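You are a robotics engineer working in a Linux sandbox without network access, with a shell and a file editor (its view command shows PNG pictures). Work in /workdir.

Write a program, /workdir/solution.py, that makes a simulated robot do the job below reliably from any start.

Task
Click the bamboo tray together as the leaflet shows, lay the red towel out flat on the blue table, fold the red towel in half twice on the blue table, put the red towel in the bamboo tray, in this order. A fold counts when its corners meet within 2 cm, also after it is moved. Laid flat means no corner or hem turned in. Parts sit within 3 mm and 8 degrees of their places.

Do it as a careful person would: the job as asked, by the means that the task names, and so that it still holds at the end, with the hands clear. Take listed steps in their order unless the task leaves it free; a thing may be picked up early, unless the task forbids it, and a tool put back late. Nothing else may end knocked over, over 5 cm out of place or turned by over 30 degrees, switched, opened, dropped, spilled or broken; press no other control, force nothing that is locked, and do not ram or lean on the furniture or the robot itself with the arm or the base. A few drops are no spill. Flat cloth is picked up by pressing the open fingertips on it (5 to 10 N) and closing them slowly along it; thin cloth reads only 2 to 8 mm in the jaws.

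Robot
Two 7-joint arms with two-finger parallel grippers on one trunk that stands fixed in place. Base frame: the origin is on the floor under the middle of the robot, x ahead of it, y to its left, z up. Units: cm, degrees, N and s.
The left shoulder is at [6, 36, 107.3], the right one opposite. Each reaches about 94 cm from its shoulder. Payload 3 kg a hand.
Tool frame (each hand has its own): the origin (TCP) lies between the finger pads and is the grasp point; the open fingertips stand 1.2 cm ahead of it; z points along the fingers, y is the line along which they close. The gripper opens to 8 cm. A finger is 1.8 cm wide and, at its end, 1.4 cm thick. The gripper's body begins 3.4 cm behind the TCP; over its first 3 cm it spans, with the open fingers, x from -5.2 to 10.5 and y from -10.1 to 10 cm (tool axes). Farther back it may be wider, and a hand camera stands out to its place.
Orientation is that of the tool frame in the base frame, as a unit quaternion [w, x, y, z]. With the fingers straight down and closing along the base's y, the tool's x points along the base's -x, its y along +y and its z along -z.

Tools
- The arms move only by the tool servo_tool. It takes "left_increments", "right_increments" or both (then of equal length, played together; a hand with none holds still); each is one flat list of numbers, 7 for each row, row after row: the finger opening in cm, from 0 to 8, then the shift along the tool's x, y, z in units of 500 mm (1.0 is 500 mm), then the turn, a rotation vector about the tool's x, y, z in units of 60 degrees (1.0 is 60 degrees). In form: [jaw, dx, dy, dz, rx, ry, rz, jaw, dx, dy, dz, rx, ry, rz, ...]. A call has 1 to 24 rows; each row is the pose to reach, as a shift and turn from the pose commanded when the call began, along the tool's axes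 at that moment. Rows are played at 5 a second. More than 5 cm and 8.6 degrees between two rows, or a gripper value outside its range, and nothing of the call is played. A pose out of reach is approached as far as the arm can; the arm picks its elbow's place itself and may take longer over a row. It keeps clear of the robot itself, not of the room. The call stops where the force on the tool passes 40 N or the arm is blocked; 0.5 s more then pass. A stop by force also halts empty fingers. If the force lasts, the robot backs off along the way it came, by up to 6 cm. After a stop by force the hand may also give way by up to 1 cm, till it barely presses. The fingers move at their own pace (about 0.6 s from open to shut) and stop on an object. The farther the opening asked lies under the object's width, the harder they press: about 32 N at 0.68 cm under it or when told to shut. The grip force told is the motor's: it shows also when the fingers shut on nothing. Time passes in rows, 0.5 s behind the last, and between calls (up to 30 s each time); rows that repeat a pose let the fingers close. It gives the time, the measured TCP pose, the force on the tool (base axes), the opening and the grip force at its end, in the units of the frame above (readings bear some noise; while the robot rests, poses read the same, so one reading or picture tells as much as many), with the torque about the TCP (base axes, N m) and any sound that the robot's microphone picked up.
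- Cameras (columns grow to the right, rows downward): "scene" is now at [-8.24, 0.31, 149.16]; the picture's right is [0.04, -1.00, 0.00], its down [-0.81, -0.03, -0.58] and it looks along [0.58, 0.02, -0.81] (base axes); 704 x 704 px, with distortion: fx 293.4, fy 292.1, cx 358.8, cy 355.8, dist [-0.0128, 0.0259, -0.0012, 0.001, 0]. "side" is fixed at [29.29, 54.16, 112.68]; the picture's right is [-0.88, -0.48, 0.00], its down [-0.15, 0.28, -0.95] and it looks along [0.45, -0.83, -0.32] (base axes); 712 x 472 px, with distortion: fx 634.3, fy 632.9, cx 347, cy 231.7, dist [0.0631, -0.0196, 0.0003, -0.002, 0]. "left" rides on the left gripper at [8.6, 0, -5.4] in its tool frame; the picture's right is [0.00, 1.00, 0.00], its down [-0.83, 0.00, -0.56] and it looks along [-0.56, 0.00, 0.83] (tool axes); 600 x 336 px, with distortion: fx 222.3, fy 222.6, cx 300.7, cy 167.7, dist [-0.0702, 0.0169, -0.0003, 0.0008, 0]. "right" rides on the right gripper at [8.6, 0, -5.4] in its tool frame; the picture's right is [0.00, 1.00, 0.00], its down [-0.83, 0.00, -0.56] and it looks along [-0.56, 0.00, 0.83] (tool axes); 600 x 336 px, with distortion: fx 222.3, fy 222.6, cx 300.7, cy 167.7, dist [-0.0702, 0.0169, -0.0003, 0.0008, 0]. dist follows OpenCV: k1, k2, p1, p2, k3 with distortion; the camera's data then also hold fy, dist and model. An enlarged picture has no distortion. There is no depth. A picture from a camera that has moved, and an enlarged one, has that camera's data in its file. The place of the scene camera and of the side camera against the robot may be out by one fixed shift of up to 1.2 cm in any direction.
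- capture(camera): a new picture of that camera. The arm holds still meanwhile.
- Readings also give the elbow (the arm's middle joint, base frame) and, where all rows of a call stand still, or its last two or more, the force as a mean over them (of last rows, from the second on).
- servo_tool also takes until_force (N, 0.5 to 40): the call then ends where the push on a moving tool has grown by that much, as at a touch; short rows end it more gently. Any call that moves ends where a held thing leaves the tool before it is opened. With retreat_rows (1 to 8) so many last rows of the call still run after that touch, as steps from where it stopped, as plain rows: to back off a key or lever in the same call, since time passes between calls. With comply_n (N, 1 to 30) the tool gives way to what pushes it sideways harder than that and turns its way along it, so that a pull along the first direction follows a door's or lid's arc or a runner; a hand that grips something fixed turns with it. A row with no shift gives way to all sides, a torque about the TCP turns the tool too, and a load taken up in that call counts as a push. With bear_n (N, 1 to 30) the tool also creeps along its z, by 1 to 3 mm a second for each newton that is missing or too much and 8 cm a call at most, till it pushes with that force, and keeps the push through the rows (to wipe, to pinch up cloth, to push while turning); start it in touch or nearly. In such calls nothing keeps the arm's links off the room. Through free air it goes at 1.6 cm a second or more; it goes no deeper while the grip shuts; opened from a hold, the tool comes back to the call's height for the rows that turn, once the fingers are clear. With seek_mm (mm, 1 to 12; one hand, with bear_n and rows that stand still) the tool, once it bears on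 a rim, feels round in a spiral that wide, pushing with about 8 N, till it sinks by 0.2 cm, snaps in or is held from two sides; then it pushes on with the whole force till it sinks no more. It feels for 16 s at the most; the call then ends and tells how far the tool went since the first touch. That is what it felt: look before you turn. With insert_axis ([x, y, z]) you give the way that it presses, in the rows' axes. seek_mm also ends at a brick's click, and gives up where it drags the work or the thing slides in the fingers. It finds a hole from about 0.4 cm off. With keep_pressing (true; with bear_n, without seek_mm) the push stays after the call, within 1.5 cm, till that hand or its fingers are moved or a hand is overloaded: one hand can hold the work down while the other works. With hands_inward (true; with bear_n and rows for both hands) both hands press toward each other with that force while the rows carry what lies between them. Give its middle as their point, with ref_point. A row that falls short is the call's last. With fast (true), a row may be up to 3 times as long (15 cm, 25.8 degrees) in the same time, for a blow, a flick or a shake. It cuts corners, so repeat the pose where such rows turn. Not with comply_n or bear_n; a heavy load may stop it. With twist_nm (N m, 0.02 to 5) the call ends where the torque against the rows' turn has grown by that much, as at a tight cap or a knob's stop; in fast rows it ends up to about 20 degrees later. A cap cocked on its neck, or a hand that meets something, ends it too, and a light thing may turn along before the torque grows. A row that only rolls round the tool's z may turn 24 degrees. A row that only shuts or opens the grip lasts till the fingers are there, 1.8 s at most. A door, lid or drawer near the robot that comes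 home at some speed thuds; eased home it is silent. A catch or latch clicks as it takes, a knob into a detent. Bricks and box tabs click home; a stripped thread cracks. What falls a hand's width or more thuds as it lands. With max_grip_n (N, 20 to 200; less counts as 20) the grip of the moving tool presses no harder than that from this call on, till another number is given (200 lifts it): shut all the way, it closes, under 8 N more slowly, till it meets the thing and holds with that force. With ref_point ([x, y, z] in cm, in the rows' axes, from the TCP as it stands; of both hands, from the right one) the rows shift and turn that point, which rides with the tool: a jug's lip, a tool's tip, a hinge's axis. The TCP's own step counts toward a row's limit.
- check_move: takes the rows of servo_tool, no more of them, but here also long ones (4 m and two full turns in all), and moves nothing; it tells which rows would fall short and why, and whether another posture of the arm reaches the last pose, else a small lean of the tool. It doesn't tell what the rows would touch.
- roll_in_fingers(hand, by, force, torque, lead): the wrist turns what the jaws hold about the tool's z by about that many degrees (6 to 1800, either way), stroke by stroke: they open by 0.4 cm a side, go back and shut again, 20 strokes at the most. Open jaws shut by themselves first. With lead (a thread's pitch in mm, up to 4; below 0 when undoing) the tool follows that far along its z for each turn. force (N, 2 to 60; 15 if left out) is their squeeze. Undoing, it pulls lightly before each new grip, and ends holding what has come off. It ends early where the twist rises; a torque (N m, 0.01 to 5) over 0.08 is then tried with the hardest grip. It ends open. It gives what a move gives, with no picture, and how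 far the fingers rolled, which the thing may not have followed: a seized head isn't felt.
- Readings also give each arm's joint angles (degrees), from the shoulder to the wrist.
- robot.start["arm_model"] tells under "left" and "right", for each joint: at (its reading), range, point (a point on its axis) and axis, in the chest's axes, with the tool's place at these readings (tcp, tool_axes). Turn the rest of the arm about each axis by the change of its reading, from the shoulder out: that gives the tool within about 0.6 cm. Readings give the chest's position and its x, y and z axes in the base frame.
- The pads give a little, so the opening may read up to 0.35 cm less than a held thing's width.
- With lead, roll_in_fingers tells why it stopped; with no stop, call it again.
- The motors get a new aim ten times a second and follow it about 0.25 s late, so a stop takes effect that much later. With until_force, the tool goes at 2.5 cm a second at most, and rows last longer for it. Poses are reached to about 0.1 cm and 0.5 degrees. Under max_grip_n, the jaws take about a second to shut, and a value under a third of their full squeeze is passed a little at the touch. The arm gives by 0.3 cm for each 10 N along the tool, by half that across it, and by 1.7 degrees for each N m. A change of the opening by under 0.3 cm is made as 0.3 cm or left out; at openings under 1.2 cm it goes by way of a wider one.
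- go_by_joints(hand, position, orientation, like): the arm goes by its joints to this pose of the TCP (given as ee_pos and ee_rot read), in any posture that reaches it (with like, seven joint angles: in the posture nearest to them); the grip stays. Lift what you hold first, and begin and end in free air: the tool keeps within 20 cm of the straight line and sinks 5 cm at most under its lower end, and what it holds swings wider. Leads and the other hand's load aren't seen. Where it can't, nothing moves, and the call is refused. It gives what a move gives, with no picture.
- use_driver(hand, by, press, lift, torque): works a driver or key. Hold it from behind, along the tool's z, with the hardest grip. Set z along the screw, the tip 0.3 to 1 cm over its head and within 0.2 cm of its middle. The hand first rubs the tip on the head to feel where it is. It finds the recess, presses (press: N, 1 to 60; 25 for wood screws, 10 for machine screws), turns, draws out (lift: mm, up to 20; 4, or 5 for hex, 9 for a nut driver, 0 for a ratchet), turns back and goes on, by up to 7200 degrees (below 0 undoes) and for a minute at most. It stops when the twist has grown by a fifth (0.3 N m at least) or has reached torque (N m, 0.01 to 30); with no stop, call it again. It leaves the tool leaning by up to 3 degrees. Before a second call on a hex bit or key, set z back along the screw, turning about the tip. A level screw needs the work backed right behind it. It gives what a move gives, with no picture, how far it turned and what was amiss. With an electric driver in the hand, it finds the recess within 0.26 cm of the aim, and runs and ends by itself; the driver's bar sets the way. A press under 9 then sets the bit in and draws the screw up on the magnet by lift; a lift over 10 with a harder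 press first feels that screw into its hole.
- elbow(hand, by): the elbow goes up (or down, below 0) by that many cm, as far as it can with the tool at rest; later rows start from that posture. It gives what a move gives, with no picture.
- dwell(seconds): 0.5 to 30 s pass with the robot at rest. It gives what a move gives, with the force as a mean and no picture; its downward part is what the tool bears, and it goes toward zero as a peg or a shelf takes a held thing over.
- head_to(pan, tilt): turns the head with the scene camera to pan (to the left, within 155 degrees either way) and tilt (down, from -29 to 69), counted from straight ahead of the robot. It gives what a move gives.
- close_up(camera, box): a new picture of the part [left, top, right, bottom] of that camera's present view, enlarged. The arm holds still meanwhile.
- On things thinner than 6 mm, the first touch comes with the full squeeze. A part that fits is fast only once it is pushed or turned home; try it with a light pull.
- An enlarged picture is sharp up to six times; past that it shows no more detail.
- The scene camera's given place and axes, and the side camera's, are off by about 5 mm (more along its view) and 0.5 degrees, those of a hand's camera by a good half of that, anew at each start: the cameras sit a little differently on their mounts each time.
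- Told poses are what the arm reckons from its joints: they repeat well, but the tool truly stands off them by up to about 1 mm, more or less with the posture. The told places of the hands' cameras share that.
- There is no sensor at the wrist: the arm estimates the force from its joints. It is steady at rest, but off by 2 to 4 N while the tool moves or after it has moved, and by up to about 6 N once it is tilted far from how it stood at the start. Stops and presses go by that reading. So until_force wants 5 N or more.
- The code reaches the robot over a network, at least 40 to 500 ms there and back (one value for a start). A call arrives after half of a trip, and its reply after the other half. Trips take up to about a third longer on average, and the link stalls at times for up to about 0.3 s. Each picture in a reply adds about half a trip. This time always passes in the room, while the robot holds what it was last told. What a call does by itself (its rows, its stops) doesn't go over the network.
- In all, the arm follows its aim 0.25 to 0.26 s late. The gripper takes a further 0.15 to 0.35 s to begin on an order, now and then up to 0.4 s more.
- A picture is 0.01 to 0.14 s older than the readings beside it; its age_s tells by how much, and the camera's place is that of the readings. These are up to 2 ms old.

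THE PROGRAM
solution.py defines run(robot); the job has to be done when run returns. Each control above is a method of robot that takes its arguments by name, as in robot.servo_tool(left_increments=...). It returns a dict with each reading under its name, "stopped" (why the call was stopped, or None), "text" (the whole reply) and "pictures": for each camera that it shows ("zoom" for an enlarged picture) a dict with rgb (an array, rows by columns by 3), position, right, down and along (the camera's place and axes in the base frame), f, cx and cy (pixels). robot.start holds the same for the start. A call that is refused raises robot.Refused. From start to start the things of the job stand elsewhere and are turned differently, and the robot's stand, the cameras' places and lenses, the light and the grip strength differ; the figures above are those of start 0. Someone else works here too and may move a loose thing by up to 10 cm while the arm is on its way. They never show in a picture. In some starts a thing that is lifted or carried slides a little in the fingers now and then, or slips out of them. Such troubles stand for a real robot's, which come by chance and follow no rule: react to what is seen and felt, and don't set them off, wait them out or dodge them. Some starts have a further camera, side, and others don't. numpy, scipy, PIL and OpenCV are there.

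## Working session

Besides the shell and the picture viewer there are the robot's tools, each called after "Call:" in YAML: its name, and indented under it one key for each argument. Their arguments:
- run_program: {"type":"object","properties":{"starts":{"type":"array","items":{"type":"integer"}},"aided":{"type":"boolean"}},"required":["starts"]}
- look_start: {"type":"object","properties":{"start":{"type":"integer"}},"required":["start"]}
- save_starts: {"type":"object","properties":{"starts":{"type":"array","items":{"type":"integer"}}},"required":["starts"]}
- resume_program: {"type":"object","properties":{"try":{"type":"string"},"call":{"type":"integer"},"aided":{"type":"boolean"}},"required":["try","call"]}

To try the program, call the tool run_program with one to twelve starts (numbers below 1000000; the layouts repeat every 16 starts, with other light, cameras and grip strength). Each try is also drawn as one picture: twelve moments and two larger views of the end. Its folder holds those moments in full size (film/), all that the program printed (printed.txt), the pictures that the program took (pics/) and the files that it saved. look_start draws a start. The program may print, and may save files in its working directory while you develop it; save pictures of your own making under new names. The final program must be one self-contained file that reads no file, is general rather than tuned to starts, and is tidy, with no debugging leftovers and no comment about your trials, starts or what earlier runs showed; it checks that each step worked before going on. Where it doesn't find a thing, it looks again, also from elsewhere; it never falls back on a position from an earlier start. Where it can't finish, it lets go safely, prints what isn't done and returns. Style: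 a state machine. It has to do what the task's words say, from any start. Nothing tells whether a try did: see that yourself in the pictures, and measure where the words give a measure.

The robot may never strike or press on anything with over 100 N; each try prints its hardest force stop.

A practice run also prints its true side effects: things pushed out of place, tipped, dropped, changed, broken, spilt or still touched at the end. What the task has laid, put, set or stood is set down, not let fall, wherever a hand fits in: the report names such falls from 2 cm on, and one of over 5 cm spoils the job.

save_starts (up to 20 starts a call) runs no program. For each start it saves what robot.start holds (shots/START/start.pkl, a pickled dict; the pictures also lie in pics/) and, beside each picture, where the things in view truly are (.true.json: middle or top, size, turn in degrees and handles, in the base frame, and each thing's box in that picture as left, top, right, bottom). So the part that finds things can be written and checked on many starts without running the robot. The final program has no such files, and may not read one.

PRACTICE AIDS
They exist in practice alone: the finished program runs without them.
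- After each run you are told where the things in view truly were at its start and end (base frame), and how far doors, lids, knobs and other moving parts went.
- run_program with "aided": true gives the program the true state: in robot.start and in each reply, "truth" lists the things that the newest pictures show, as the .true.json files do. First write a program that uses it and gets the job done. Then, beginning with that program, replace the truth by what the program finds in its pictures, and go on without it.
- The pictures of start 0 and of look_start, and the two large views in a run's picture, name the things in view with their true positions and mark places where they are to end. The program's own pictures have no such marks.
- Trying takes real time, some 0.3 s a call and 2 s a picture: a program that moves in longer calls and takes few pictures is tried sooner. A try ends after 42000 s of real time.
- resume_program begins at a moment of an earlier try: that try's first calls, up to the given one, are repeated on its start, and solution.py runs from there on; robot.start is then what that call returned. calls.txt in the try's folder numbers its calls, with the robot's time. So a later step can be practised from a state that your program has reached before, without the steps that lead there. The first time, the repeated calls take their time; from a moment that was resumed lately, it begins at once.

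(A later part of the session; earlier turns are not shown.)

```bash
cd /workdir && cat src/i_towel.py
```

```text
# ---------------------------------------------------------------- the towel

LENGTH, WIDTH = 49.9, 35.4      # of the towel
LOW = TOP + 0.7                 # fingertips just above flat cloth
LAYER = 0.13                    # thickness of the cloth
GIVE = 0.03                     # how far an arm gives for each newton
PINCH = 4.5                     # opening of the fingers for a pinch
MARGIN = 2.6                    # a fold leaves the towel about this far from the table's edge
OVERHANGS = (1.9, 1.9, 2.35)    # so much cloth beyond the table's edge lets a finger get under it, by folds
BESIDE = 2.3                    # how far from the ends of that cloth the hands take it
TAKEN = 2.5                     # and how much of it they then hold
SAG = 7.2                       # length that is lost in the curve of cloth trailing from raised hands
HEM = 0.7                       # width of the white hem, which shows badly, and not at all beyond the table's edge
AHEAD = 2.5                     # where, along the table, the open towel is handled
TUGS = 7                        # how often wrinkles are pulled at before the towel is laid anew
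OUTWARD, ALONG = (0, 180), (180, 180)       # headings of the hands in a hold
ANY_WAY = [(90, 90), ALONG, OUTWARD, (0, 0)]


class Hold(collections.namedtuple("Hold", "middle way span headings lean")):
    """Both hands on the towel: the middle between their fingertips, the bearing and the distance from the
    right hand to the left, their cameras' headings counted from that bearing, and how their wrists lean."""

    def point(self, hand):
        return self.middle + SIDE[hand] * self.span / 2 * toward(self.way)

    def pose(self, hand):
        k = HANDS.index(hand)
        return tips_at(self.point(hand), self.way + self.headings[k], np.broadcast_to(self.lean, (2, 3))[k])

    def poses(self):
        return {hand: self.pose(hand) for hand in HANDS}

    def strain(self):
        return sum(strain(hand, self.pose(hand)) for hand in HANDS)

    def crowding(self):
        """Zero while each wrist, seen from above, keeps well away from the other arm."""
        total = 0
        for hand, other in (HANDS, HANDS[::-1]):
            arm = outreach(other, self.pose(other))[:2]
            wrist = (outreach(hand, self.pose(hand)) + shoulder(hand) - shoulder(other))[:2]
            total += max(0, 1 - np.linalg.norm(wrist - arm * np.clip(wrist @ arm / (arm @ arm), 0, 1)) / 30) ** 2
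        return total

    def straightness(self):
        """Zero unless a tool lines up with its forearm, where the wrist steers badly."""
        elbows = [carry(self.pose(hand), -65 * Z) - shoulder(hand) for hand in HANDS]
        return sum(max(0, 1 - np.hypot(x - 30.6, y) / 13) for x, y, _ in elbows)

    def at(self, x=None, y=None, z=None, **changes):
        middle = [old if new is None else new for old, new in zip(self.middle, (x, y, z))]
        return self._replace(middle=np.array(middle), **changes)

    def __repr__(s): return "Hold(%s way %.0f span %.1f %s lean %s)" % (s.middle, s.way, s.span, s.headings, np.broadcast_to(s.lean, (2, 3))[:, :2].ravel().round())  #DEV
    def towards(self, other, count=4):
        """Holds that lead evenly to another one."""
        return [Hold(*(np.add(a, np.subtract(b, a) * k / count) for a, b in zip(self, other)))
                for k in range(1, count + 1)]


def easiest(hold):
    """A hold on the table whose hands lean about their closing lines, no more than the arms ask for."""
    sides = np.array([toward(hold.way + heading) for heading in hold.headings])
    return min((hold.at(z=LOW + np.abs(leans).max() / 65, lean=sides * np.c_[list(leans)])
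                for leans in itertools.product((0, 10, -10, 20, -20), repeat=2)),
               key=lambda option: (option.strain() + 2 * option.crowding() + option.straightness()
                                   + np.linalg.norm(option.lean) / 100))


def airborne(hold):
    """A hold in the air whose hands lean as the reach asks for; the nearer one ducks out from under the other arm."""
    leans = np.array([reaching(hand, hold.point(hand)) for hand in HANDS])
    behind = toward(hold.way)[0]
    near = int(behind > 0)
    aside = SIDE[HANDS[near]] * (21 + 42 * ramp(hold.middle[2] - TOP, 8, 25) * ramp(-SIDE[HANDS[near]] * hold.middle[1], 0, 35))
    leans[near] += abs(behind) * (leans[1 - near] * X + aside * Y - leans[near])
    return hold.at(lean=leans)


def laying(high, end, way, length):
    """Holds that bring a hanging towel over the place of its hem, and holds that lay it down along a way from there."""
    start = airborne(end.at(*(end.middle - (length + 4) * way)[:2], TOP + length + 1.5))
    return high.towards(start, 6), start.towards(end, 5)


class Laundry(Workplace):
    """The states that lay the towel flat, fold it and put it in the tray."""

    towel = None                # its outline at the last look
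    folds = 0
    depths = None               # of the folded towel's sides, measured while all of it lay on the table
    white_side = 0              # where its white hem lay before the folds
    tugs = 0                    # how often it was smoothed since it was laid down
    areas = ()                  # that it has covered since smoothing last made it larger
    trailed = False             # whether its front edge trailed when it was laid down
    draws = 0                   # how often that edge was drawn to the table's since
    spread_area = 0.0           # that it covered when it was last lifted by its corners
    in_vain = ()                # holds that were tried since the last one that worked
    tries = 0                   # how often its middle line was pinched
    laid_in = False             # whether it was let go in the tray

    @property
    def middle(self):
        """Where, along the table, both hands reach the towel best."""
        return 0.73 * self.front - 21

    def see_towel(self, height=TOP):
        self.arms.park(jaw=PINCH)
        view = self.eyes.scene((self.front - 8, self.front + 58), (self.middle - 48, self.middle + 58))
        self.towel = Outline(view, self, height)
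        log("  towel", view.n, self.towel.area / LENGTH / WIDTH, self.towel.sides, self.towel.flaws, self.towel.dent)  #DEV
        log("   seen", self.towel.corners[:, :2].ravel(), "true", *true_towel(view))  #DEV
        return self.towel

    def holds_cloth(self, hand):
        return self.arms.jaw[hand] == 0 and self.arms.width(hand) >= 0.1

    def as_held(self, hold):
        """A hold with the places that the fingertips have now."""
        left, right = (tips(self.arms.pose(hand)) for hand in HANDS)
        return hold.at(*(left + right) / 2, way=wrap(bearing(left - right), hold.way), span=np.linalg.norm(left - right))

    def lead(self, *holds, step=3.0, enough=all, **options):
        """Carry the towel through holds; cloth that gives in the fingers is no slip while enough hands hold it."""
        arms = self.arms
        for _ in range(3):
            with contextlib.suppress(Slip):
                arms.follow({hand: [hold.pose(hand) for hold in holds] for hand in HANDS}, step, **options)
                break
            log("  gave", [arms.width(h) for h in HANDS])  #DEV
            now = self.as_held(holds[0]).middle
            holds = holds[np.argmin([np.linalg.norm(hold.middle - now) for hold in holds]):]
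            if not enough(map(self.holds_cloth, HANDS)):
                break
        if arms.jaw["left"] == 0 and not enough(map(self.holds_cloth, HANDS)):
            raise Trouble("the towel has slipped out of the fingers")
        if "until_force" not in options and any(np.any(apart(arms.pose(hand), holds[-1].pose(hand)) > [2.5, 8])
                                                for hand in HANDS):
            raise Trouble("the hands do not get through with the towel")

    def bear_on(self, plan, force):
        """Set the fingertips down on the cloth and play rows (opening, pose) on it, with the arms sprung by a force."""
        arms, under = self.arms, LAYER * (2 ** self.folds - 1)
        plan = {hand: [(opening, raised(touching(pose, opening), under)) for opening, pose in rows]
                for hand, rows in plan.items()}
        arms.follow({hand: [raised(rows[0][1], height) for height in (0.6, 0.35, 0.15, 0)] for hand, rows in plan.items()},
                    step=1.5, until_force=25)
        heights = {hand: arms.pose(hand)[2, 3] - rows[0][1][2, 3] for hand, rows in plan.items()}
        log("    down", [(round(heights[h], 2), arms.force(h)[2]) for h in plan], arms.reading["stopped"] or "")  #DEV
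        if max(heights.values()) > 1.3:
            raise Trouble("the fingers do not get down to the towel")
        sprung = not arms.reading["stopped"]        # then the rows count from the aim, which lies under the fingertips
        arms.play({hand: [(opening, raised(pose, heights[hand] * (1 + sprung) - GIVE * force)) for opening, pose in rows]
                   for hand, rows in plan.items()})
        log("    bore", [(tips(arms.pose(h)), arms.force(h)[2], arms.width(h)) for h in plan])  #DEV

    def pinch(self, hold, thicknesses=(0.18, 0.18, 0.1)):
        """Press open fingertips on the cloth and shut them; a hand that gets too little tries again farther in."""
        arms, goals, centre = self.arms, hold.poses(), self.towel.cloth.mean(0)
        if np.linalg.norm(outreach("left", goals["left"])[:2]) > 50:
            arms.reach_out("left")
        arms.travel({hand: raised(goal, 7) for hand, goal in goals.items()}, jaw=PINCH)
        for least in thicknesses:
            arms.follow({hand: [raised(goal, 2.5)] for hand, goal in goals.items()}, step=2.5, jaw=PINCH)
            with contextlib.suppress(Slip):
                self.bear_on({hand: [(opening, goal) for opening in [PINCH] * 2 + [PINCH / 2] + [0] * 4]
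                              for hand, goal in goals.items()}, 12)
            with contextlib.suppress(Slip):
                arms.rise(goals, 0.9, rest=3)
            log("  pinch", [(h, tips(arms.pose(h)), arms.width(h), np.round(arms.reading[h + "_joint angles"][:3]).astype(int).tolist()) for h in goals])  #DEV
            goals = {hand: shift(*1.7 * toward(bearing(centre - tips(goal)))) @ goal
                     for hand, goal in goals.items() if not least <= arms.width(hand) < 2}
            if not goals:
                return self.as_held(hold)
            arms.grip(goals, PINCH)
        raise Trouble("the towel does not come up in the fingers")

    def unpinch(self):
        """Open the fingers on the cloth, so that they draw its ridge flat."""
        self.bear_on({hand: [(opening, self.arms.pose(hand)) for opening in (0, 1.6, 3.2, 4.8, 4.8, 4.8)] for hand in HANDS}, 6)
        self.arms.rise(HANDS, 12)

    def slide(self, paths):
        """Press the fingertips on the cloth and slide it along paths with them."""
        self.arms.travel({hand: raised(path[0], 4) for hand, path in paths.items()}, jaw=1.3)
        self.bear_on({hand: [(1.3, pose) for pose in path[:1] * 2 + path + path[-1:]] for hand, path in paths.items()}, 8)
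        self.arms.rise(paths, 8)

    def tug(self, hold, goal):
        """Slide the cloth with both hands from one hold to another."""
        steps = int(np.clip(max(apart(hold.pose(hand), goal.pose(hand)) @ [0.7, 0.15] for hand in HANDS) + 3, 4, 19))
        self.slide({hand: [step.pose(hand) for step in [hold, *hold.towards(goal, steps)]] for hand in HANDS})

    def draw_towel_aside(self):
        """Draw the towel to the left by its left edge, to bare what lies under it."""
        cloth = self.see_towel().cloth
        strip = cloth[(np.abs(cloth[:, 0] - np.median(cloth[:, 0])) < 3) & on_table(self.table, cloth, 1)]
        x, y = strip[:, 0].mean(), strip[:, 1].max() - 3
        far = min(12, self.table[1, 3] + TABLE_SIZE[1] / 2 - 3 - y)
        if strip[:, 1].min() > self.table[1, 3] + 20 or far < 2:
            raise Trouble(f"the {self.kind} is not in sight")
        self.slide({"left": [tips_at((x, y + way, LOW), 180) for way in np.linspace(0, far, 12)]})
        self.bared += 1
        return self.find_parts

    def bring_tray(self, y):
        """Slide the tray near the table's front, lengthwise, unless it stands there; tells whether it did."""
        self.arms.park()
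        self.follow_tray()
        goal = shift(max(self.front + 14.5, 50), y, TOP) @ turn(Z, wrap(90, bearing(self.tray[:3, 0]), 180))
        there = np.all(apart(self.tray, goal) < [2, 4])
        log("  tray", spot(self.tray), bearing(self.tray[:3, 0]), "goal", spot(goal), there)  #DEV
        if not there:
            self.slide_tray(goal)
        return there

    def clear_table(self):
        """Move the tray to the right, out of the towel's way."""
        self.bring_tray(max(self.table[1, 3] - TABLE_SIZE[1] / 2 + 18, self.middle - 56))
        V.begin(self)  #DEV
        return self.judge_towel

    def worst_corner(self):
        return self.towel.flaws[self.bare(self.towel.corners, 1.5)].max(initial=0)

    def swing(self):
        """By how much the open towel has to turn to lie lengthwise along the table."""
        edges = np.roll(self.towel.corners, -1, 0) - self.towel.corners
        return wrap(90 - bearing(edges[self.towel.first] - edges[self.towel.first + 2]), 0, 180)

    def lies_open(self):
        """Whether all four corners show, with no more than wrinkles and ridges between them."""
        towel = self.towel
        sides = np.roll(towel.sides, towel.first) / ([LENGTH, WIDTH] * 2)
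        return (np.all((sides > 0.79) & (sides < 1.08)) and self.worst_corner() < 10.5
                and towel.area > 0.84 * LENGTH * WIDTH and abs(self.swing()) < 50)

    def slack(self):
        return max(slack for slack, _ in self.lines())

    def lies_folded(self):
        """Whether the outline is that of the folds made so far; layers that miss each other make it deeper."""
        towel, size = self.towel, np.array([LENGTH / 2, WIDTH / self.folds])
        if self.depths is None:
            self.depths = np.array([towel.square_corner(3 - k)[0] - towel.square_corner(k)[0] for k in (0, 1)])
        return (np.all(np.abs(towel.sides.reshape(2, 2).max(0) - size) < 3.3) and 0.8 < towel.area / size.prod() < 1.25
                and self.depths[0] < size[1] + 1.65 + 0.4 * self.folds)

    def hem_in_front(self):
        """The length of the towel's edge that its front side is, if that lies straight and with both corners; else 0."""
        towel, pleats = self.towel, 5 if self.draws else 9
        if abs(wrap(bearing(towel.corners[0] - towel.corners[1]) - 90)) > 40 or max(towel.flaws[:2]) > 12:
            return 0
        return sum(size for size in (WIDTH, LENGTH) if -pleats < towel.sides[0] - size < 2)

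    def front_edge(self):
        """Both ends of the towel's front edge; once a folded one is over the table's edge, they are reckoned from the back."""
        front, back = (np.array([self.towel.square_corner(k) for k in corners]) for corners in ((0, 1), (3, 2)))
< truncated lines 262-387 >
... = self.cheapest(options)
        if option is None:
            raise Trouble("no two corners of the towel are within reach")
        return option[1][0]

    def stretch(self, high, span):
        """Draw the hands apart in one go, up to a span, till the edge between them is taut."""
        if span < high.span + 0.3:
            return high
        self.lead(high.at(span=span), step=max(0.2, (span - high.span) / 44), until_force=5)
        log("  stretched", self.as_held(high).span, self.arms.width("left"), self.arms.width("right"), self.arms.reading["stopped"] or "")  #DEV
        return high.at(span=self.as_held(high).span - 0.3)

    def hanging_length(self, high):
        """How far the towel hangs down from a hold in front of the scene camera."""
        view = self.eyes.scene((45, 120), (-45, 50))
        across, down = np.arange(-high.span / 2 - 5, high.span / 2 + 5, 0.5), np.arange(0, 50, 0.5)
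        points = high.middle + grid([0], across, -down).reshape(len(across), len(down), 3)
        log("  hangs", view.n, *true_towel(view))  #DEV
        return down[(sample(view.colour("towel"), view.project(points)) > 0.5).sum(0) >= 6].max(initial=25)

    def spread(self):
        """Lift the towel by two corners and drag it up over the table's edge, so that a free hem comes to lie in front."""
        arms, heaped = self.arms, self.towel.area < 0.4 * LENGTH * WIDTH
        if abs(self.towel.area - self.spread_area) > 100:
            self.spread_area, self.in_vain = self.towel.area, ()
        if heaped:
            arms.travel({"left": looking_at(self.towel.cloth.mean(0), 38, 180, 22)})
            self.towel = Outline(self.eyes.hand("left"), self, TOP + 0.8)
            log("  from above", self.towel.corners[:, :2].ravel(), self.towel.flaws)  #DEV
            arms.park()
        hold = self.corner_hold(1.5, 1.8) if heaped else self.corner_hold(3.0, 4.5)
        log("  hold", hold)  #DEV
        hold = self.pinch(hold).at(z=TOP + 12)
        V.peek(self)  #DEV
        self.lead(hold, *hold.towards(self.aloft(hold)))
        high = self.stretch(self.aloft(hold), (WIDTH if hold.span < WIDTH else LENGTH) - 7)
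        length = self.hanging_length(high)
        log("  length", length)  #DEV
        start = high.at(max(self.front - 5, 29), z=TOP + max(length - 12, 26))
        end = airborne(start.at(self.front + min(length + 2, 33), z=TOP + max(1.4 * length - 41, 3)))
        self.lead(airborne(high.at(start.middle[0])), airborne(start), rest=5)
        self.lead(*map(airborne, start.towards(end)), end.at(z=TOP + 3), step=2.5, enough=any)
        arms.grip(HANDS, PINCH)
        arms.rise(HANDS, 12)
        self.trailed, self.draws, self.tugs, self.areas = True, 0, 0, ()
        return self.judge_towel

    def lay_out(self):
        """Take the towel by the hem that overhangs the table, let it hang out, and lay it down at full length."""
        arms, edge, hold = self.arms, self.hem_in_front(), self.scoop()
        self.trailed, self.in_vain = False, ()
        self.lead(hold.at(58, z=TOP + 20, lean=-15 * X), self.aloft(hold, 65))
        log("  aloft", *[np.round(self.arms.reading[h + "_joint angles"]).astype(int).tolist() for h in HANDS])  #DEV
        high = self.stretch(self.aloft(hold, 65), edge - 2 * BESIDE - 0.3)
        V.peek(self)  #DEV
        across = high.at(self.front + 19.3, z=TOP + 1.2, way=0)
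        manners = [(across.at(y=y, lean=np.outer([-28, -20], X)), -Y) for y in (-8, -6)]
        manners += [(airborne(across.at(y=y)), Y) for y in (33, 29)]
        manners += [(easiest(high.at(self.front + 4.5, self.middle + 2)), -X)]
        for end, way in manners if edge == WIDTH else manners[-1:]:
            there, down = laying(high, end, way, LENGTH + WIDTH - edge - TAKEN)
            beyond = end.at(*(end.middle + 5.3 * way))
            if arms.can_follow({hand: [hold.pose(hand) for hold in [*there, *down, beyond]] for hand in HANDS}):
                break
        log("  lay", end, way)  #DEV
        self.lead(*there, rest=5)
        log("  there", *[(self.arms.reading[h + "_elbow"], np.round(self.arms.reading[h + "_joint angles"]).astype(int).tolist()) for h in HANDS])  #DEV
        self.lead(*down, step=2.5, enough=any)
        V.peek(self, "left")  #DEV
        arms.grip(HANDS, 1.1 + 1.4 * max(map(arms.width, HANDS)))
        self.lead(beyond, step=1.5)
        arms.rise(HANDS, 12, jaw=PINCH)
        return self.judge_towel

    def crease_hold(self):
        """The hold at both ends of the flat towel's short middle line."""
        towel, first = self.towel, self.towel.first
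        ends = [(towel.corners[k] + towel.corners[(k + 1) % 4]) / 2 for k in (first, first + 2)]
        right, left = sorted(ends, key=lambda end: end @ toward(20))
        middle, way = (left + right) / 2, unit(left - right)
        along = (towel.cloth - middle)[np.abs((towel.cloth - middle) @ np.cross(Z, way)) < 1] @ way
        middle += (along.min() + along.max()) / 2 * way + (LOW + 0.25 - TOP) * Z
        return Hold(middle - 0.1 * np.cross(Z, way), bearing(way), np.ptp(along) - 5, ALONG, -19 * way)

    def fold(self):
        """Lift the towel by its short middle line till both halves hang, and lay them down sideways."""
        hold = self.crease_hold()
        bow = (hold.middle - self.towel.corners.mean(0)) @ toward(hold.way)
        log("  crease", hold, "bow", bow, "white", self.towel.white_side)  #DEV
        self.tries, self.white_side = self.tries + 1, self.towel.white_side
        hold = self.pinch(hold.at(span=hold.span - 0.9 * (self.tries % 2 == 0)), [0.12])
        V.peek(self)  #DEV
        if max(map(self.arms.width, HANDS)) > 0.38 and self.tries < 5:
            self.unpinch()
            self.tugs, self.areas = 0, ()
            return self.judge_towel
        hold = hold.at(z=TOP + 26.5, span=hold.span + 0.3)
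        high = hold.at(self.front + MARGIN + WIDTH / 2 + max(bow, 0) / 2, self.middle + 22, way=0, lean=-16 * X - 14 * Y)
        touch = high.at(y=self.middle + 8, z=TOP + 18.5, lean=-18 * X - 5 * Y)
        low = high.at(y=self.middle - 10.5, z=LOW + 0.25, lean=-21 * X + 7 * Y)
        self.lead(hold)
        self.lead(*hold.towards(high))
        self.lead(high.at(y=self.middle + 16, z=TOP + 22.5), touch, *touch.towards(low), low.at(y=self.middle - 12.5))
        V.peek(self, "left")  #DEV
        self.arms.grip(HANDS, 3.0)
        self.folds, self.depths = 1, None
        self.lead(low.at(y=self.middle - 16, z=LOW + 1.75), low.at(y=self.middle - 16, z=TOP + 14), step=2)
        return self.judge_towel

    def draw_to_edge(self):
        """Slide the towel till its front edge stands out over the table's; cloth that hangs down is pulled up first."""
        left, right = self.front_edge()
        way, middle, length = bearing(left - right), (left + right) / 2, np.linalg.norm(left - right)
        inset, x, y, pleats = OVERHANGS[self.folds] + 2.7, self.front - OVERHANGS[self.folds], None, 0
        if not self.folds:
            self.draws += 1
            y, pleats = np.clip(middle[1], AHEAD - 3, AHEAD), np.clip(self.hem_in_front() - 1 - length, 0, 6)
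            spare = max(0, x - left[0], x - right[0])
            inset, x = (14, self.front + 4) if spare > 1.1 else (inset + spare, x)
        elif middle[0] < x:
            inset = self.depths.mean() - inset
        hold = easiest(Hold(middle + inset * toward(way - 90), way, min(length, WIDTH + 3) - 5, OUTWARD, 0 * X))
        self.tug(hold, hold.at(x + inset, y, way=90, span=hold.span + pleats))
        return self.judge_towel

    def scoop(self):
        """Get a finger of each hand under the cloth that overhangs the table, and shut the other down on it."""
        arms, (left, right), wide = self.arms, self.front_edge(), 6.5
        room = ramp(self.front, 30.5, 35)       # close to the robot's body the hands stand steeper and dip less
        lean = 37 + 8 * room

        def under(x, z, opening=wide):
            lower = np.array([self.front + x, (left + right)[1] / 2, TOP + z])
            return Hold(lower + turn(Y, -lean)[:3, 0] * opening / 2, 90, (left - right)[1] - 2 * BESIDE, OUTWARD, -lean * X)

        ready = under(-4, 10).at(span=LENGTH / 2 - 2 * BESIDE)
        arms.travel(ready.at(z=ready.middle[2] + 4, lean=0 * X).poses(), jaw=wide)
        arms.follow({hand: [pose] for hand, pose in ready.poses().items()})
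        for hand, like in zip(HANDS, ([25, 0, 12, 160, -120, 30, 63], [8, 20, 40, 140, -103, 45, 46])):
            arms.repose(hand, ready.pose(hand), like)
        self.lead(under(-4, 2), under(-4, -1.2 - 2.3 * room), under(-2.5, -2.3 - 1.2 * room), under(-0.6, -2.8 - 0.7 * room),
                  under(-0.45, 0.1), under(0.1, 0.6), step=1.5)
        openings = [*np.arange(wide - 0.8, 1.25, -0.8), 0, 0, 0]
        arms.play({hand: [(now, under(0.1, 0.6, before).pose(hand)) for before, now in zip([wide] + openings, openings)]
                   for hand in HANDS})
        log("  clamped", [(arms.width(h), arms.force(h)) for h in HANDS], tips(arms.pose("left")))  #DEV
        V.peek(self, "left")  #DEV
        if arms.width("left") < (0.1, 0.18, 0.4)[self.folds] or arms.width("right") < 0.1 + 0.075 * self.folds:
            arms.grip(HANDS, 2.0)
            self.lead(under(-3, 3.5, 2.0), step=1.5)
            self.withdraw(under(-3, 3.5, 2.0))
            raise Trouble("not all layers of the towel are in the fingers")
        hold = under(0, 5, 0)
        self.lead(hold)
        return hold

    def withdraw(self, hold):
        """Raise the open hands from the table's edge and set them upright."""
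        self.lead(hold.at(z=TOP + 10), hold.at(self.front + 10, z=TOP + 18, lean=0 * X), step=4)

    def see_tail(self, hold):
        """The left and the right corner of the cloth that trails on the table in front of a hold."""
        view = self.eyes.scene((self.front - 8, self.front + 30), (hold.middle[1] - 22, hold.middle[1] + 22))
        outline = Outline(view, self)
        log("  out", view.n, TAKEN, tips(self.arms.pose("left")), "tail", outline.square_corner(0), outline.square_corner(1), *true_towel(view))  #DEV
        return np.array([outline.square_corner(0), outline.square_corner(1)])

    def fold_again(self):
        """Lift the towel by its front edge, lay it down with the back edge in front, and fold the one onto the other."""
        x, free, hold = self.front, WIDTH - TAKEN + 0.4, self.scoop()
        up = hold.at(x - 4.5, z=TOP + free + 2.5, lean=0 * X)
        self.lead(up.at(x + 3, lean=-10 * X))
        self.lead(up, step=1.5, rest=3)
        out = hold.at(x + MARGIN + free - SAG, z=TOP + 14, lean=-10 * X)
        self.lead(up.at(z=TOP + free - 5), up.at(x + 6, z=TOP + free - 8), out, step=2.5)
        for _ in range(3):
            tail = self.see_tail(out)
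            short = x + MARGIN - tail[:, 0].min()
            if short < 1.6:
                break
            out = out.at(out.middle[0] + short)
            self.lead(out, step=1.5)
        edge = tail[0] - tail[1]
        if abs(bearing(edge) - 90) > 12 or abs(short) > 4 or abs(np.linalg.norm(edge) - LENGTH / 2) > 3:
            raise Trouble("the towel does not trail straight from the hands")

        def over(along, z, lean):
            way = bearing(tail[0] - tail[1])
            point = tail[0] - (hold.span / 2 + BESIDE - 0.45) * toward(way) + along * toward(way - 90) + z * Z
            return hold.at(*point, way=way, lean=-lean * toward(way - 90))

        self.lead(over(WIDTH / 2, 14.5, 18), step=2.5)
        settled, end = self.see_tail(out), TAKEN - 0.1 + HEM * self.white_side
        tail = np.where(np.linalg.norm(settled - tail, axis=1, keepdims=True) < 1.6, settled, tail)
        self.lead(over(end + 3, 4.8, 38), over(end, 1.9, 38), step=2.5)
        V.peek(self, "left")  #DEV
        self.arms.grip(HANDS, 1.3)
        self.folds, self.depths = 2, None
        self.lead(over(end - 4, 4.5, 38), step=1.5)
        self.withdraw(over(end - 4, 4.5, 38))
        return self.judge_towel

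    def stow(self):
        """Bring the tray up, take the folded towel by its open edges and lay it in."""
        if not self.bring_tray(np.mean(self.front_edge(), 0)[1] - 32.5):
            return self.judge_towel
        hold, (x, y, _) = self.scoop(), spot(self.tray)
        splay = 7 * ramp(-y, 27, 32)        # far to the right, the wrists have to make room for each other
        high = hold.at(self.front + 4, z=TOP + 25, lean=-15 * X + np.outer([splay, -splay], Y))
        way = wrap(bearing(self.tray[:3, 0]), 90, 180)

        def over(along, z):
            return high.at(*(np.array([x, y, TOP + z]) + along * toward(way - 90)), way=way)

        self.lead(high, over(10, 25), rest=4)
        self.lead(over(10, 17.5), over(-5.3, 3.3), step=2)
        V.peek(self, "left")  #DEV
        self.arms.grip(HANDS, 1.6)
        self.laid_in = True
        self.lead(over(-7.1, 3.6), over(-7.1, 14).at(lean=high.lean + 15 * X), step=1.5)
        return self.check_stowed

    def check_stowed(self):
        """See that the towel lies folded within the tray's walls."""
        towel = self.see_towel(TOP + RIM)
        within = in_tray(self.tray, towel.cloth, -2).mean()
        log("  within", within)  #DEV
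        V.finish(self)  #DEV
        if within > 0.95 and 0.75 < towel.area / (LENGTH * WIDTH / 4) < 1.45:
            return None
        self.laid_in = within > 0.1
        return self.give_up if self.laid_in else self.clear_table

    def put_towel_down(self):
        """Take an empty hand away, lower cloth that is still held onto the table, and let go of it."""
        arms = self.arms
        holding = [hand for hand in HANDS if self.holds_cloth(hand)]
        for hand in HANDS:
            if arms.reading[hand + "_elbow"][0] < -14:
                arms.repose(hand, raised(arms.pose(hand), 5), EASY_POSTURE)
        arms.follow({hand: [raised(arms.pose(hand), 0 if hand in holding else 8)] for hand in HANDS}, step=2)
        if not holding:
            return
        self.trailed = False
        arms.park([hand for hand in HANDS if hand not in holding])
        now, y = np.mean([tips(arms.pose(hand)) for hand in holding], 0), self.middle + 5 + 8 * sum(map(SIDE.get, holding))

        def upright(*points):
            """Paths that bring the middle of the hands' hold through points."""
            return {hand: [motion(np.r_[(tips(pose) - now) * [1, 1, 0] + point, -slant(pose)]) @ shift(*-tips(pose)) @ pose
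                           for point in points] for hand in holding for pose in [arms.pose(hand)]}

        high = now[2] > TOP + 16
        down = upright([self.front + 18, y, TOP + 2] if high else [*now[:2], TOP + 2])
        if high:
            arms.follow(upright([*now[:2], max(now[2], TOP + 26)], [self.front + 24, y, TOP + 42], [self.front + 18, y, TOP + 14]), step=3)
        arms.follow(down, step=1.5, until_force=12)
        arms.grip(holding, PINCH)
        arms.rise(holding, 12)
```

```bash
cd /workdir && cat src/e_arms.py src/f_eyes.py src/g_place.py
```

```text
# ---------------------------------------------------------------- arms

EASY_POSTURE = [-27, -42, 0, 155, 0, 67, -26]       # of a parked arm


def hand_at(point, heading, lean=0.0):
    """Fingers down, the camera on the side of the heading; with lean the wrist moves to that side."""
    return shift(*point) @ turn(Z, heading) @ turn(X, 180) @ turn(Y, -lean)


def tips_at(point, heading, lean=np.zeros(3)):
    """The fingertips at a point; lean is a level vector, in degrees, along which the wrist leans over."""
    return motion(np.r_[point, np.cross(Z, lean)]) @ hand_at(TIP * Z, heading)


def tips(pose):
    return carry(pose, TIP * Z)


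def raised(pose, height):
    return shift(0, 0, height) @ pose


def shoulder(hand):
    return np.array([6.0, 36.0 * SIDE[hand], 107.3])


def slant(pose):
    """The rotation vector that tips a tool from straight down to its direction."""
    axis = np.cross(-Z, pose[:3, 2])
    return unit(axis + 1e-9 * X) * np.degrees(np.arccos(np.clip(-pose[2, 2], -1, 1)))


def winding(hand, pose):
    """How far the wrist is wound outward from the camera facing its shoulder; about -120 to 210 is in reach."""
    upright = motion(np.r_[0, 0, 0, -slant(pose)]) @ pose
    return wrap(-SIDE[hand] * (bearing(upright[:3, 0]) - bearing(shoulder(hand) - spot(pose))), 45)


def outreach(hand, pose):
    """From the shoulder to the wrist."""
    return carry(pose, -21 * Z) - shoulder(hand)


def strain(hand, pose):
    """Zero for a pose that the arm reaches with ease, about 1 at its limits."""
    stretch = np.linalg.norm(outreach(hand, pose))
    return (max(0, stretch - 72, 31 - stretch) / 5) ** 2 + max(0, (abs(winding(hand, pose) - 45) - 120) / 35) ** 2


def reaching(hand, point):
    """How a wrist has to lean toward its shoulder for the fingertips to reach a point with ease."""
    way = unit((shoulder(hand) - point) * [1, 1, 0])
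    return way * next((lean for lean in range(0, 70, 2)
                       if np.linalg.norm(outreach(hand, tips_at(point, 0, lean * way))) < 74), 70)


def fingers(opening):
    inner = opening / 2
    return [Prism([(-1.05, side * y, z) for y, z in ((inner, TIP), (inner + 1.4, TIP), (inner + 2.6, -3.4), (inner, -3.4))],
                  2.1 * X) for side in (1, -1)]


def touching(pose, opening):
    """A pose raised or lowered till its lowest fingertip just meets the table."""
    return raised(pose, TOP - carry(pose, grid((-0.9, 0.9), (-opening / 2 - 1.4, opening / 2 + 1.4), [TIP]))[:, 2].min())


def hand_shape(opening):
    return Shape([box((-5.2, 5.2), (-10.1, 10.1), (-10, -3.4)), box((5, 10.5), (-2.5, 2.5), (-10, -3.4)),
                  box((-5.5, 5.5), (-5.5, 5.5), (-28, -10)), *fingers(opening)], pitch=0.8)


def gap(shape, pose, others):
    """The least distance from a shape to other things (shape, pose); below zero where they overlap."""
    least = np.inf
    for other, other_pose in others:
        between = inverse(other_pose) @ pose
        least = min(least, other.distance(carry(between, shape.points)).min(),
                    shape.distance(carry(inverse(between), other.points)).min())
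    return least


class Arms:
    """Moves the hands through poses of the base frame."""

    def __init__(self, robot):
        self.robot, self.reading = robot, robot.start
        self.jaw = dict.fromkeys(HANDS, 8.0)
        self.clicks = 0             # how often something was heard to click home

    def pose(self, hand):
        pose = shift(*self.reading[hand + "_ee_pos"])
        pose[:3, :3] = Rotation.from_quat(np.roll(self.reading[hand + "_ee_rot"], -1)).as_matrix()
        return pose

    def width(self, hand):
        return self.reading[hand + "_gripper_width"]

    def force(self, hand): return np.array(self.reading[hand + "_wrist_force"])  #DEV
    def increments(self, plan):
        return {hand + "_increments": [float(value) for jaw, pose in rows
                                       for value in (jaw, *difference(self.pose(hand), pose) / np.repeat([50, 60], 3))]
                for hand, rows in plan.items()}

    def play(self, plan, **options):
        """One call of rows (opening, pose) for each hand in the plan; tells whether it ran to its end."""
        self.reading = self.robot.servo_tool(**self.increments(plan), **options)
        self.jaw.update({hand: rows[-1][0] for hand, rows in plan.items()})
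        self.clicks += bool(re.search("heard:.*(snap|click)", self.reading["text"]))
        note(self, plan, options)  #DEV
        if "left the tool" in (self.reading["stopped"] or ""):
            raise Slip("what the hand held has slipped out of it")
        return not self.reading["stopped"]

    def follow(self, paths, step=4.5, jaw=None, rest=0, **options):
        """Lead hands through their lists of poses, all together; tells whether they arrived."""
        self.jaw.update({hand: jaw for hand in paths if jaw is not None})
        limits = np.array([step, 20.0 if step > 5 else 8.0])
        if step > 5:
            options["fast"] = True
        waypoints = list(zip(*paths.values()))
        while waypoints:
            now, rows = [self.pose(hand) for hand in paths], []
            for goals in waypoints:
                count = max(1, *(int(np.ceil((apart(a, b) / limits).max() - 0.05)) for a, b in zip(now, goals)))
                rows += [[a @ motion(difference(a, b) * (k + 1) / count) for a, b in zip(now, goals)]
                         for k in range(count)]
                now = goals
            rows += rows[-1:] * rest if len(rows) + rest <= 24 else []
            rows, waypoints = rows[:24], rows[24:]
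            plan = {hand: [(self.jaw[hand], row[k]) for row in rows] for k, hand in enumerate(paths)}
            if not self.play(plan, **options):
                return False
            slack = [6, 20] if waypoints else [0.8, 3]
            if any(np.any(apart(self.pose(hand), plan[hand][-1][1]) > slack) for hand in paths):
                return False
        return True

    def can_follow(self, paths):
        """Whether the robot reckons that the hands get through their poses; nothing moves."""
        plan = {hand: [(self.jaw[hand], pose) for pose in poses] for hand, poses in paths.items()}
        try:
            text = self.robot.check_move(**self.increments(plan))["text"]
            if "fall short" in text: log("    check", text[:330])  #DEV
            return "fall short" not in text
        except self.robot.Refused as refusal:
            log("    check refused", refusal)  #DEV
            return False

    def move(self, hand, *poses, **options):
        return self.follow({hand: poses}, **options)

    def rise(self, hands, height, **options):
        return self.follow({hand: [raised(self.pose(hand), height)] for hand in hands}, **options)

    def grip(self, hands, opening, **options):
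        self.play({hand: [(opening, self.pose(hand))] for hand in hands}, **options)

    def route(self, hand, goal, height):
        """Poses up to a height, across with the wrist unwinding the way it can, and down to the goal."""
        start = self.pose(hand)
        a, b = (np.r_[spot(pose)[:2], max(height, pose[2, 3]), slant(pose), winding(hand, pose)] for pose in (start, goal))
        poses = []
        for share in np.linspace(0, 1, 4):
            state = a + (b - a) * share
            heading = bearing(shoulder(hand) - state[:3]) - SIDE[hand] * state[6]
            poses.append(motion(state[:6]) @ hand_at((0, 0, 0), heading))
        return poses + [goal]

    def travel(self, goals, height=TOP + 16, step=9.0, jaw=None):
        """Bring hands to poses in free air, changing an arm's posture if it falls short."""
        if not self.follow({hand: self.route(hand, goal, height) for hand, goal in goals.items()}, step, jaw, rest=1):
            if self.reading["stopped"]:
                raise Trouble("a hand was stopped on its way: " + self.reading["stopped"])
        for hand, goal in goals.items():
            if np.any(apart(self.pose(hand), goal) > [0.8, 3]) and not self.move(hand, goal):
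                self.rise([hand], max(0, height + 6 - self.pose(hand)[2, 3]))
                self.repose(hand, raised(goal, max(0, height + 6 - goal[2, 3])))
                if not self.move(hand, goal):
                    raise Trouble(f"the {hand} hand does not reach its goal")

    def repose(self, hand, goal, like=None):
        """Go to a pose by the joints, which frees an arm from an awkward posture."""
        w_last = Rotation.from_matrix(goal[:3, :3]).as_quat()
        try:
            self.reading = self.robot.go_by_joints(hand=hand, position=spot(goal).tolist(),
                                                   orientation=np.roll(w_last, 1).tolist(), **({"like": like} if like else {}))
            note(self, {}, "joints")  #DEV
        except self.robot.Refused as refusal:
            raise Trouble(f"the {hand} arm finds no posture: {refusal}")

    def reach_out(self, hand):
        """Swing an elbow forward over its shoulder; led round the outside, it could not follow the hand inward."""
        self.repose(hand, hand_at((68, 36 * SIDE[hand], 100), 180), [0, 17, 0, 106, 0, 57, 0])

    def park(self, hands=HANDS, jaw=None):
        """Take hands out to the sides, clear of the table and of the scene camera's view."""
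        goals, step = {hand: hand_at((35, 50 * SIDE[hand], 108), 180) for hand in hands}, 9
        for hand, goal in goals.items():
            if abs(self.reading[hand + "_joint angles"][0]) > 100 and self.reading[hand + "_elbow"][2] < 120:
                log("  low elbow", hand, self.reading[hand + "_elbow"], self.reading[hand + "_joint angles"])  #DEV
                step = 3
                self.rise([hand], max(0, TOP + 20 - self.pose(hand)[2, 3]), step=step)
                with contextlib.suppress(Trouble):
                    self.repose(hand, goal, EASY_POSTURE)
        away = {hand: goal for hand, goal in goals.items() if np.any(apart(self.pose(hand), goal) > [1, 3])}
        if away:
            self.travel(away, TOP + 22, step, jaw)
        for hand, goal in goals.items():
            twisted = np.abs(np.subtract(self.reading[hand + "_joint angles"], EASY_POSTURE)).max() > 60
            if twisted or SIDE[hand] * self.reading[hand + "_elbow"][1] < 27:
                self.repose(hand, goal, EASY_POSTURE)


# ---------------------------------------------------------------- cameras

class Eyes:
    """Takes pictures and keeps what is learnt about each camera: its mounting error and the table's tint."""

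    def __init__(self, robot, arms):
        self.robot, self.arms = robot, arms
        self.error = {camera: np.zeros(6) for camera in ("scene", *HANDS)}
        self.tint, self.full = {}, dict(robot.start["pictures"])

    def aim_head(self, pan, tilt):
        self.robot.head_to(pan=pan, tilt=tilt)
        self.full["scene"] = self.robot.capture(camera="scene")["pictures"]["scene"]

    def take(self, camera, corners=None):
        height, width = self.full[camera]["rgb"].shape[:2]
        corners = np.clip([0, 0, width, height] if corners is None else corners, 0, [width, height] * 2)
        reply = self.robot.close_up(camera=camera, box=[int(value) for value in corners])
        view = View(reply["pictures"]["zoom"], self.error[camera], self.tint.get(camera))
        self.tint[camera] = view.tint
        keep(self, camera, view, reply)  #DEV
        return view

    def scene(self, x, y):
        """The scene camera's view of a stretch of the table."""
        uv = View(self.full["scene"], self.error["scene"], np.zeros(2)).project(grid(x, y, (TOP, TOP + 6)))
        return self.take("scene", np.r_[uv.min(0), uv.max(0)])

    def hand(self, hand):
        self.arms.reading = self.robot.dwell(seconds=0.5)
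        return self.take(hand, (70, 0, 530, 258))


def looking_at(point, distance, heading, lean):
    """The pose of a hand whose camera has a point in the middle of its picture."""
    pose = hand_at((0, 0, 0), heading, lean)
    return placed(pose, np.asarray(point) - carry(pose, np.array([8.6, 0, -5.4]) + distance * np.array([-0.37, 0, 0.93])))


# ---------------------------------------------------------------- the workplace

# The leaflet's steps: the part and where it sits in the tray's frame.
SITES = [("board", shift(15.4, 0, FLOOR) @ turn(Z, 90)),
         ("block", shift(-15.4, 0, FLOOR) @ turn(Z, 90)),
         ("rail", shift(0, 11.7, RIM)),
         ("rail", shift(0, -11.7, RIM))]
SURE = 1.0                      # score of a thing that is seen well
HALF_TURN = turn(Z, 180)


class Workplace:
    """What is known of the table and the things on it, and the states that find them."""

    def __init__(self, robot):
        self.arms = Arms(robot)
        self.eyes = Eyes(robot, self.arms)
        self.table = self.leaflet = self.tray = None
        self.seated = []            # indices of the sites that are done
        self.loose = []             # (kind, pose) of the parts on the table, the next one first
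        self.held = None            # pose of the held part in the frame of the right tool

    @property
    def front(self):
        return self.table[0, 3]

    def bare(self, points, margin):
        """Which points lie on the table, in front of the leaflet or beside it."""
        local = carry(inverse(self.leaflet), points)
        return on_table(self.table, points, margin) & ((local[..., 0] < -margin) | (np.abs(local[..., 1]) > 23 + margin))

    def seated_parts(self):
        return [(SHAPES[SITES[k][0]], self.tray @ SITES[k][1]) for k in self.seated]

    def surroundings(self, loose):
        return [(BEHIND_LEAFLET, self.leaflet)] + [(SHAPES[kind], pose) for kind, pose in loose]

    def obstacles(self):
        """All that a hand must keep clear of, but for the next part."""
        return self.surroundings(self.loose[1:]) + [(TRAY_WALLS, self.tray)] + self.seated_parts()

    def own_hand(self):
        return Shape(fingers(self.arms.width("right")), pitch=2), self.arms.pose("right")

    def look_round(self):
        """Find the table, the leaflet and the tray with the scene camera."""
        self.arms.park(jaw=8.0)
        for pan, tilt in ((0, 42), (-12, 46), (8, 38)):
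            self.eyes.aim_head(pan, tilt)
            view = self.eyes.scene((26, 118), (-84, 74))
            self.table, table_score = find_table(view)
            self.leaflet, _ = find_leaflet(view, self.table)
            self.tray, tray_score = find_tray(view, self.table)
            log("table", table_score, spot(self.table), "tray", tray_score)  #DEV
            if table_score > 0.5 and tray_score > SURE:
                return self.calibrate
        raise Trouble("the table and the tray are not in sight")

    def tray_in(self, view, hidden_by=()):
        """The tray's pose in a view, near its last one or as far off as someone may have moved it."""
        found = [search(view, TRAY, [self.tray @ turn(Z, yaw) for yaw in np.linspace(-1.5 * reach, 1.5 * reach, count)],
                        cells((-reach, reach + 0.1), (-reach, reach + 0.1), step), view.colour("tray"), step, 1, hidden_by)
                 for reach, count, step in ((2, 5, 0.25), (12, 13, 0.6))]
        pose, score = max(found, key=lambda item: item[1])
        log("  tray in view", view.n, score, difference(self.tray, pose)[[0, 1, 5]], versus(view, "tray", pose))  #DEV
        if score < SURE:
            raise Trouble("the tray is not where it was")
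        return pose

    def follow_tray(self):
        """Check with the scene camera whether the tray still stands where it did."""
        x, y, _ = spot(self.tray)
        pose = self.tray_in(self.eyes.scene((x - 30, x + 30), (y - 30, y + 30)), self.seated_parts())
        if np.any(apart(pose, self.tray) > [0.8, 2]):
            self.tray = pose

    def calibrate(self):
        """Learn the mounting errors of the right hand's camera and the scene camera from the tray."""
        views, middle = [], np.minimum(spot(self.tray), [66, 99, 99])
        for distance, heading, lean, aside in ((40, 180, -10, (0, 4)), (28, 100, -15, (0, 0)),
                                               (28, 260, 10, (0, 0)), (20, 320, 0, (-8, 0))):
            self.arms.travel({"right": looking_at(middle + [*aside, RIM], distance, heading, lean)})
            views.append((self.eyes.hand("right"), [self.own_hand()]))
        self.tray = self.tray_in(*views[0])
        numbers, shares = fit(lambda n: [(view, view.told @ motion(n[:6]), TRAY, slid(self.tray, n[6:]), hidden)
                                         for view, hidden in views],
                              np.array([0.3, 0.3, 0.5, 0.35, 0.35, 0.35, 1, 1, 2]), (16, 10, 6, 4, 2.5, 1.5))
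        log("calibrated", numbers[:6], np.array(shares), versus(views[0][0], "tray", slid(self.tray, numbers[6:])))  #DEV
        if min(shares) < 0.5:
            return self.look_round
        self.eyes.error["right"], self.tray = numbers[:6], slid(self.tray, numbers[6:])
        self.arms.park(["right"])
        view = self.eyes.scene((26, 118), (-84, 74))
        numbers, shares = fit(lambda n: [(view, view.told @ motion(n[:6]), shape, pose, ()) for shape, pose in
                                         ((TRAY, self.tray), (TABLE, slid(self.table, n[6:])))],
                              np.array([0.9, 0.9, 0.9, 0.5, 0.5, 0.5, 2, 2, 0.2]), (9, 6, 4, 2.5, 1.5))
        log("scene", numbers[:6], np.array(shares), spot(slid(self.table, numbers[6:])))  #DEV
        if shares[0] < 0.5:
            return self.look_round
        self.eyes.error["scene"], self.table = numbers[:6], slid(self.table, numbers[6:])
        view.camera = view.told @ motion(numbers[:6])
        self.leaflet, _ = find_leaflet(view, self.table)
        self.calibrated = True
        return self.carry_on

    def way_is_clear(self, goal):
        way = np.r_[spot(goal)[:2] - spot(self.tray)[:2], wrap(bearing(goal[:3, 0]) - bearing(self.tray[:3, 0]))]
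        others = self.surroundings(self.loose)
        least = min(1.5, gap(TRAY, self.tray, others) - 0.1)
        return all(gap(TRAY, slid(self.tray, way * share), others) > least for share in np.linspace(0.1, 1, 10))

    def slide_tray(self, goal):
        """Take the tray by a side (its rail, once that is on) and slide it to a pose."""
        arms = self.arms
        grips = [shift(*spot(SITES[k][1])) @ hand_at((0, 0, 3.0 if k in self.seated else -0.2), heading)
                 for k in (2, 3) for heading in (0, 180)]
        swing = wrap(bearing(goal[:3, 0]) - bearing(self.tray[:3, 0]))
        others = self.surroundings(self.loose)

        def cost(grip):
            wound = abs(winding("right", goal @ grip) - winding("right", self.tray @ grip) - swing) > 120
            return 9 * wound + sum(strain("right", tray @ grip) + max(0, 1 - gap(hand_shape(4), tray @ grip, others))
                                   for tray in (self.tray, goal))

        grip = min(grips, key=cost)
        arms.travel({"right": raised(self.tray @ grip, 14)}, jaw=4.5)
        self.tray = self.tray_in(self.eyes.hand("right"), [self.own_hand(), *self.seated_parts()])
        arms.move("right", raised(self.tray @ grip, 3))
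        if not arms.move("right", self.tray @ grip, step=1.5, until_force=10):
            raise Trouble("the hand does not get down to the tray")
        arms.grip(["right"], 0)
        if abs(arms.width("right") - 1.4) > 0.35:
            raise Trouble("the tray is not in the fingers")
        way = np.r_[spot(goal)[:2] - spot(self.tray)[:2], wrap(bearing(goal[:3, 0]) - bearing(self.tray[:3, 0]))]
        arms.move("right", *(slid(self.tray, way * share) @ grip for share in np.linspace(0.1, 1, 10)), step=2)
        self.tray = slid(self.tray, way)
        arms.grip(["right"], 4.5)
        arms.rise(["right"], 14)
        self.tray = self.tray_in(self.eyes.hand("right"), [self.own_hand(), *self.seated_parts()])
```

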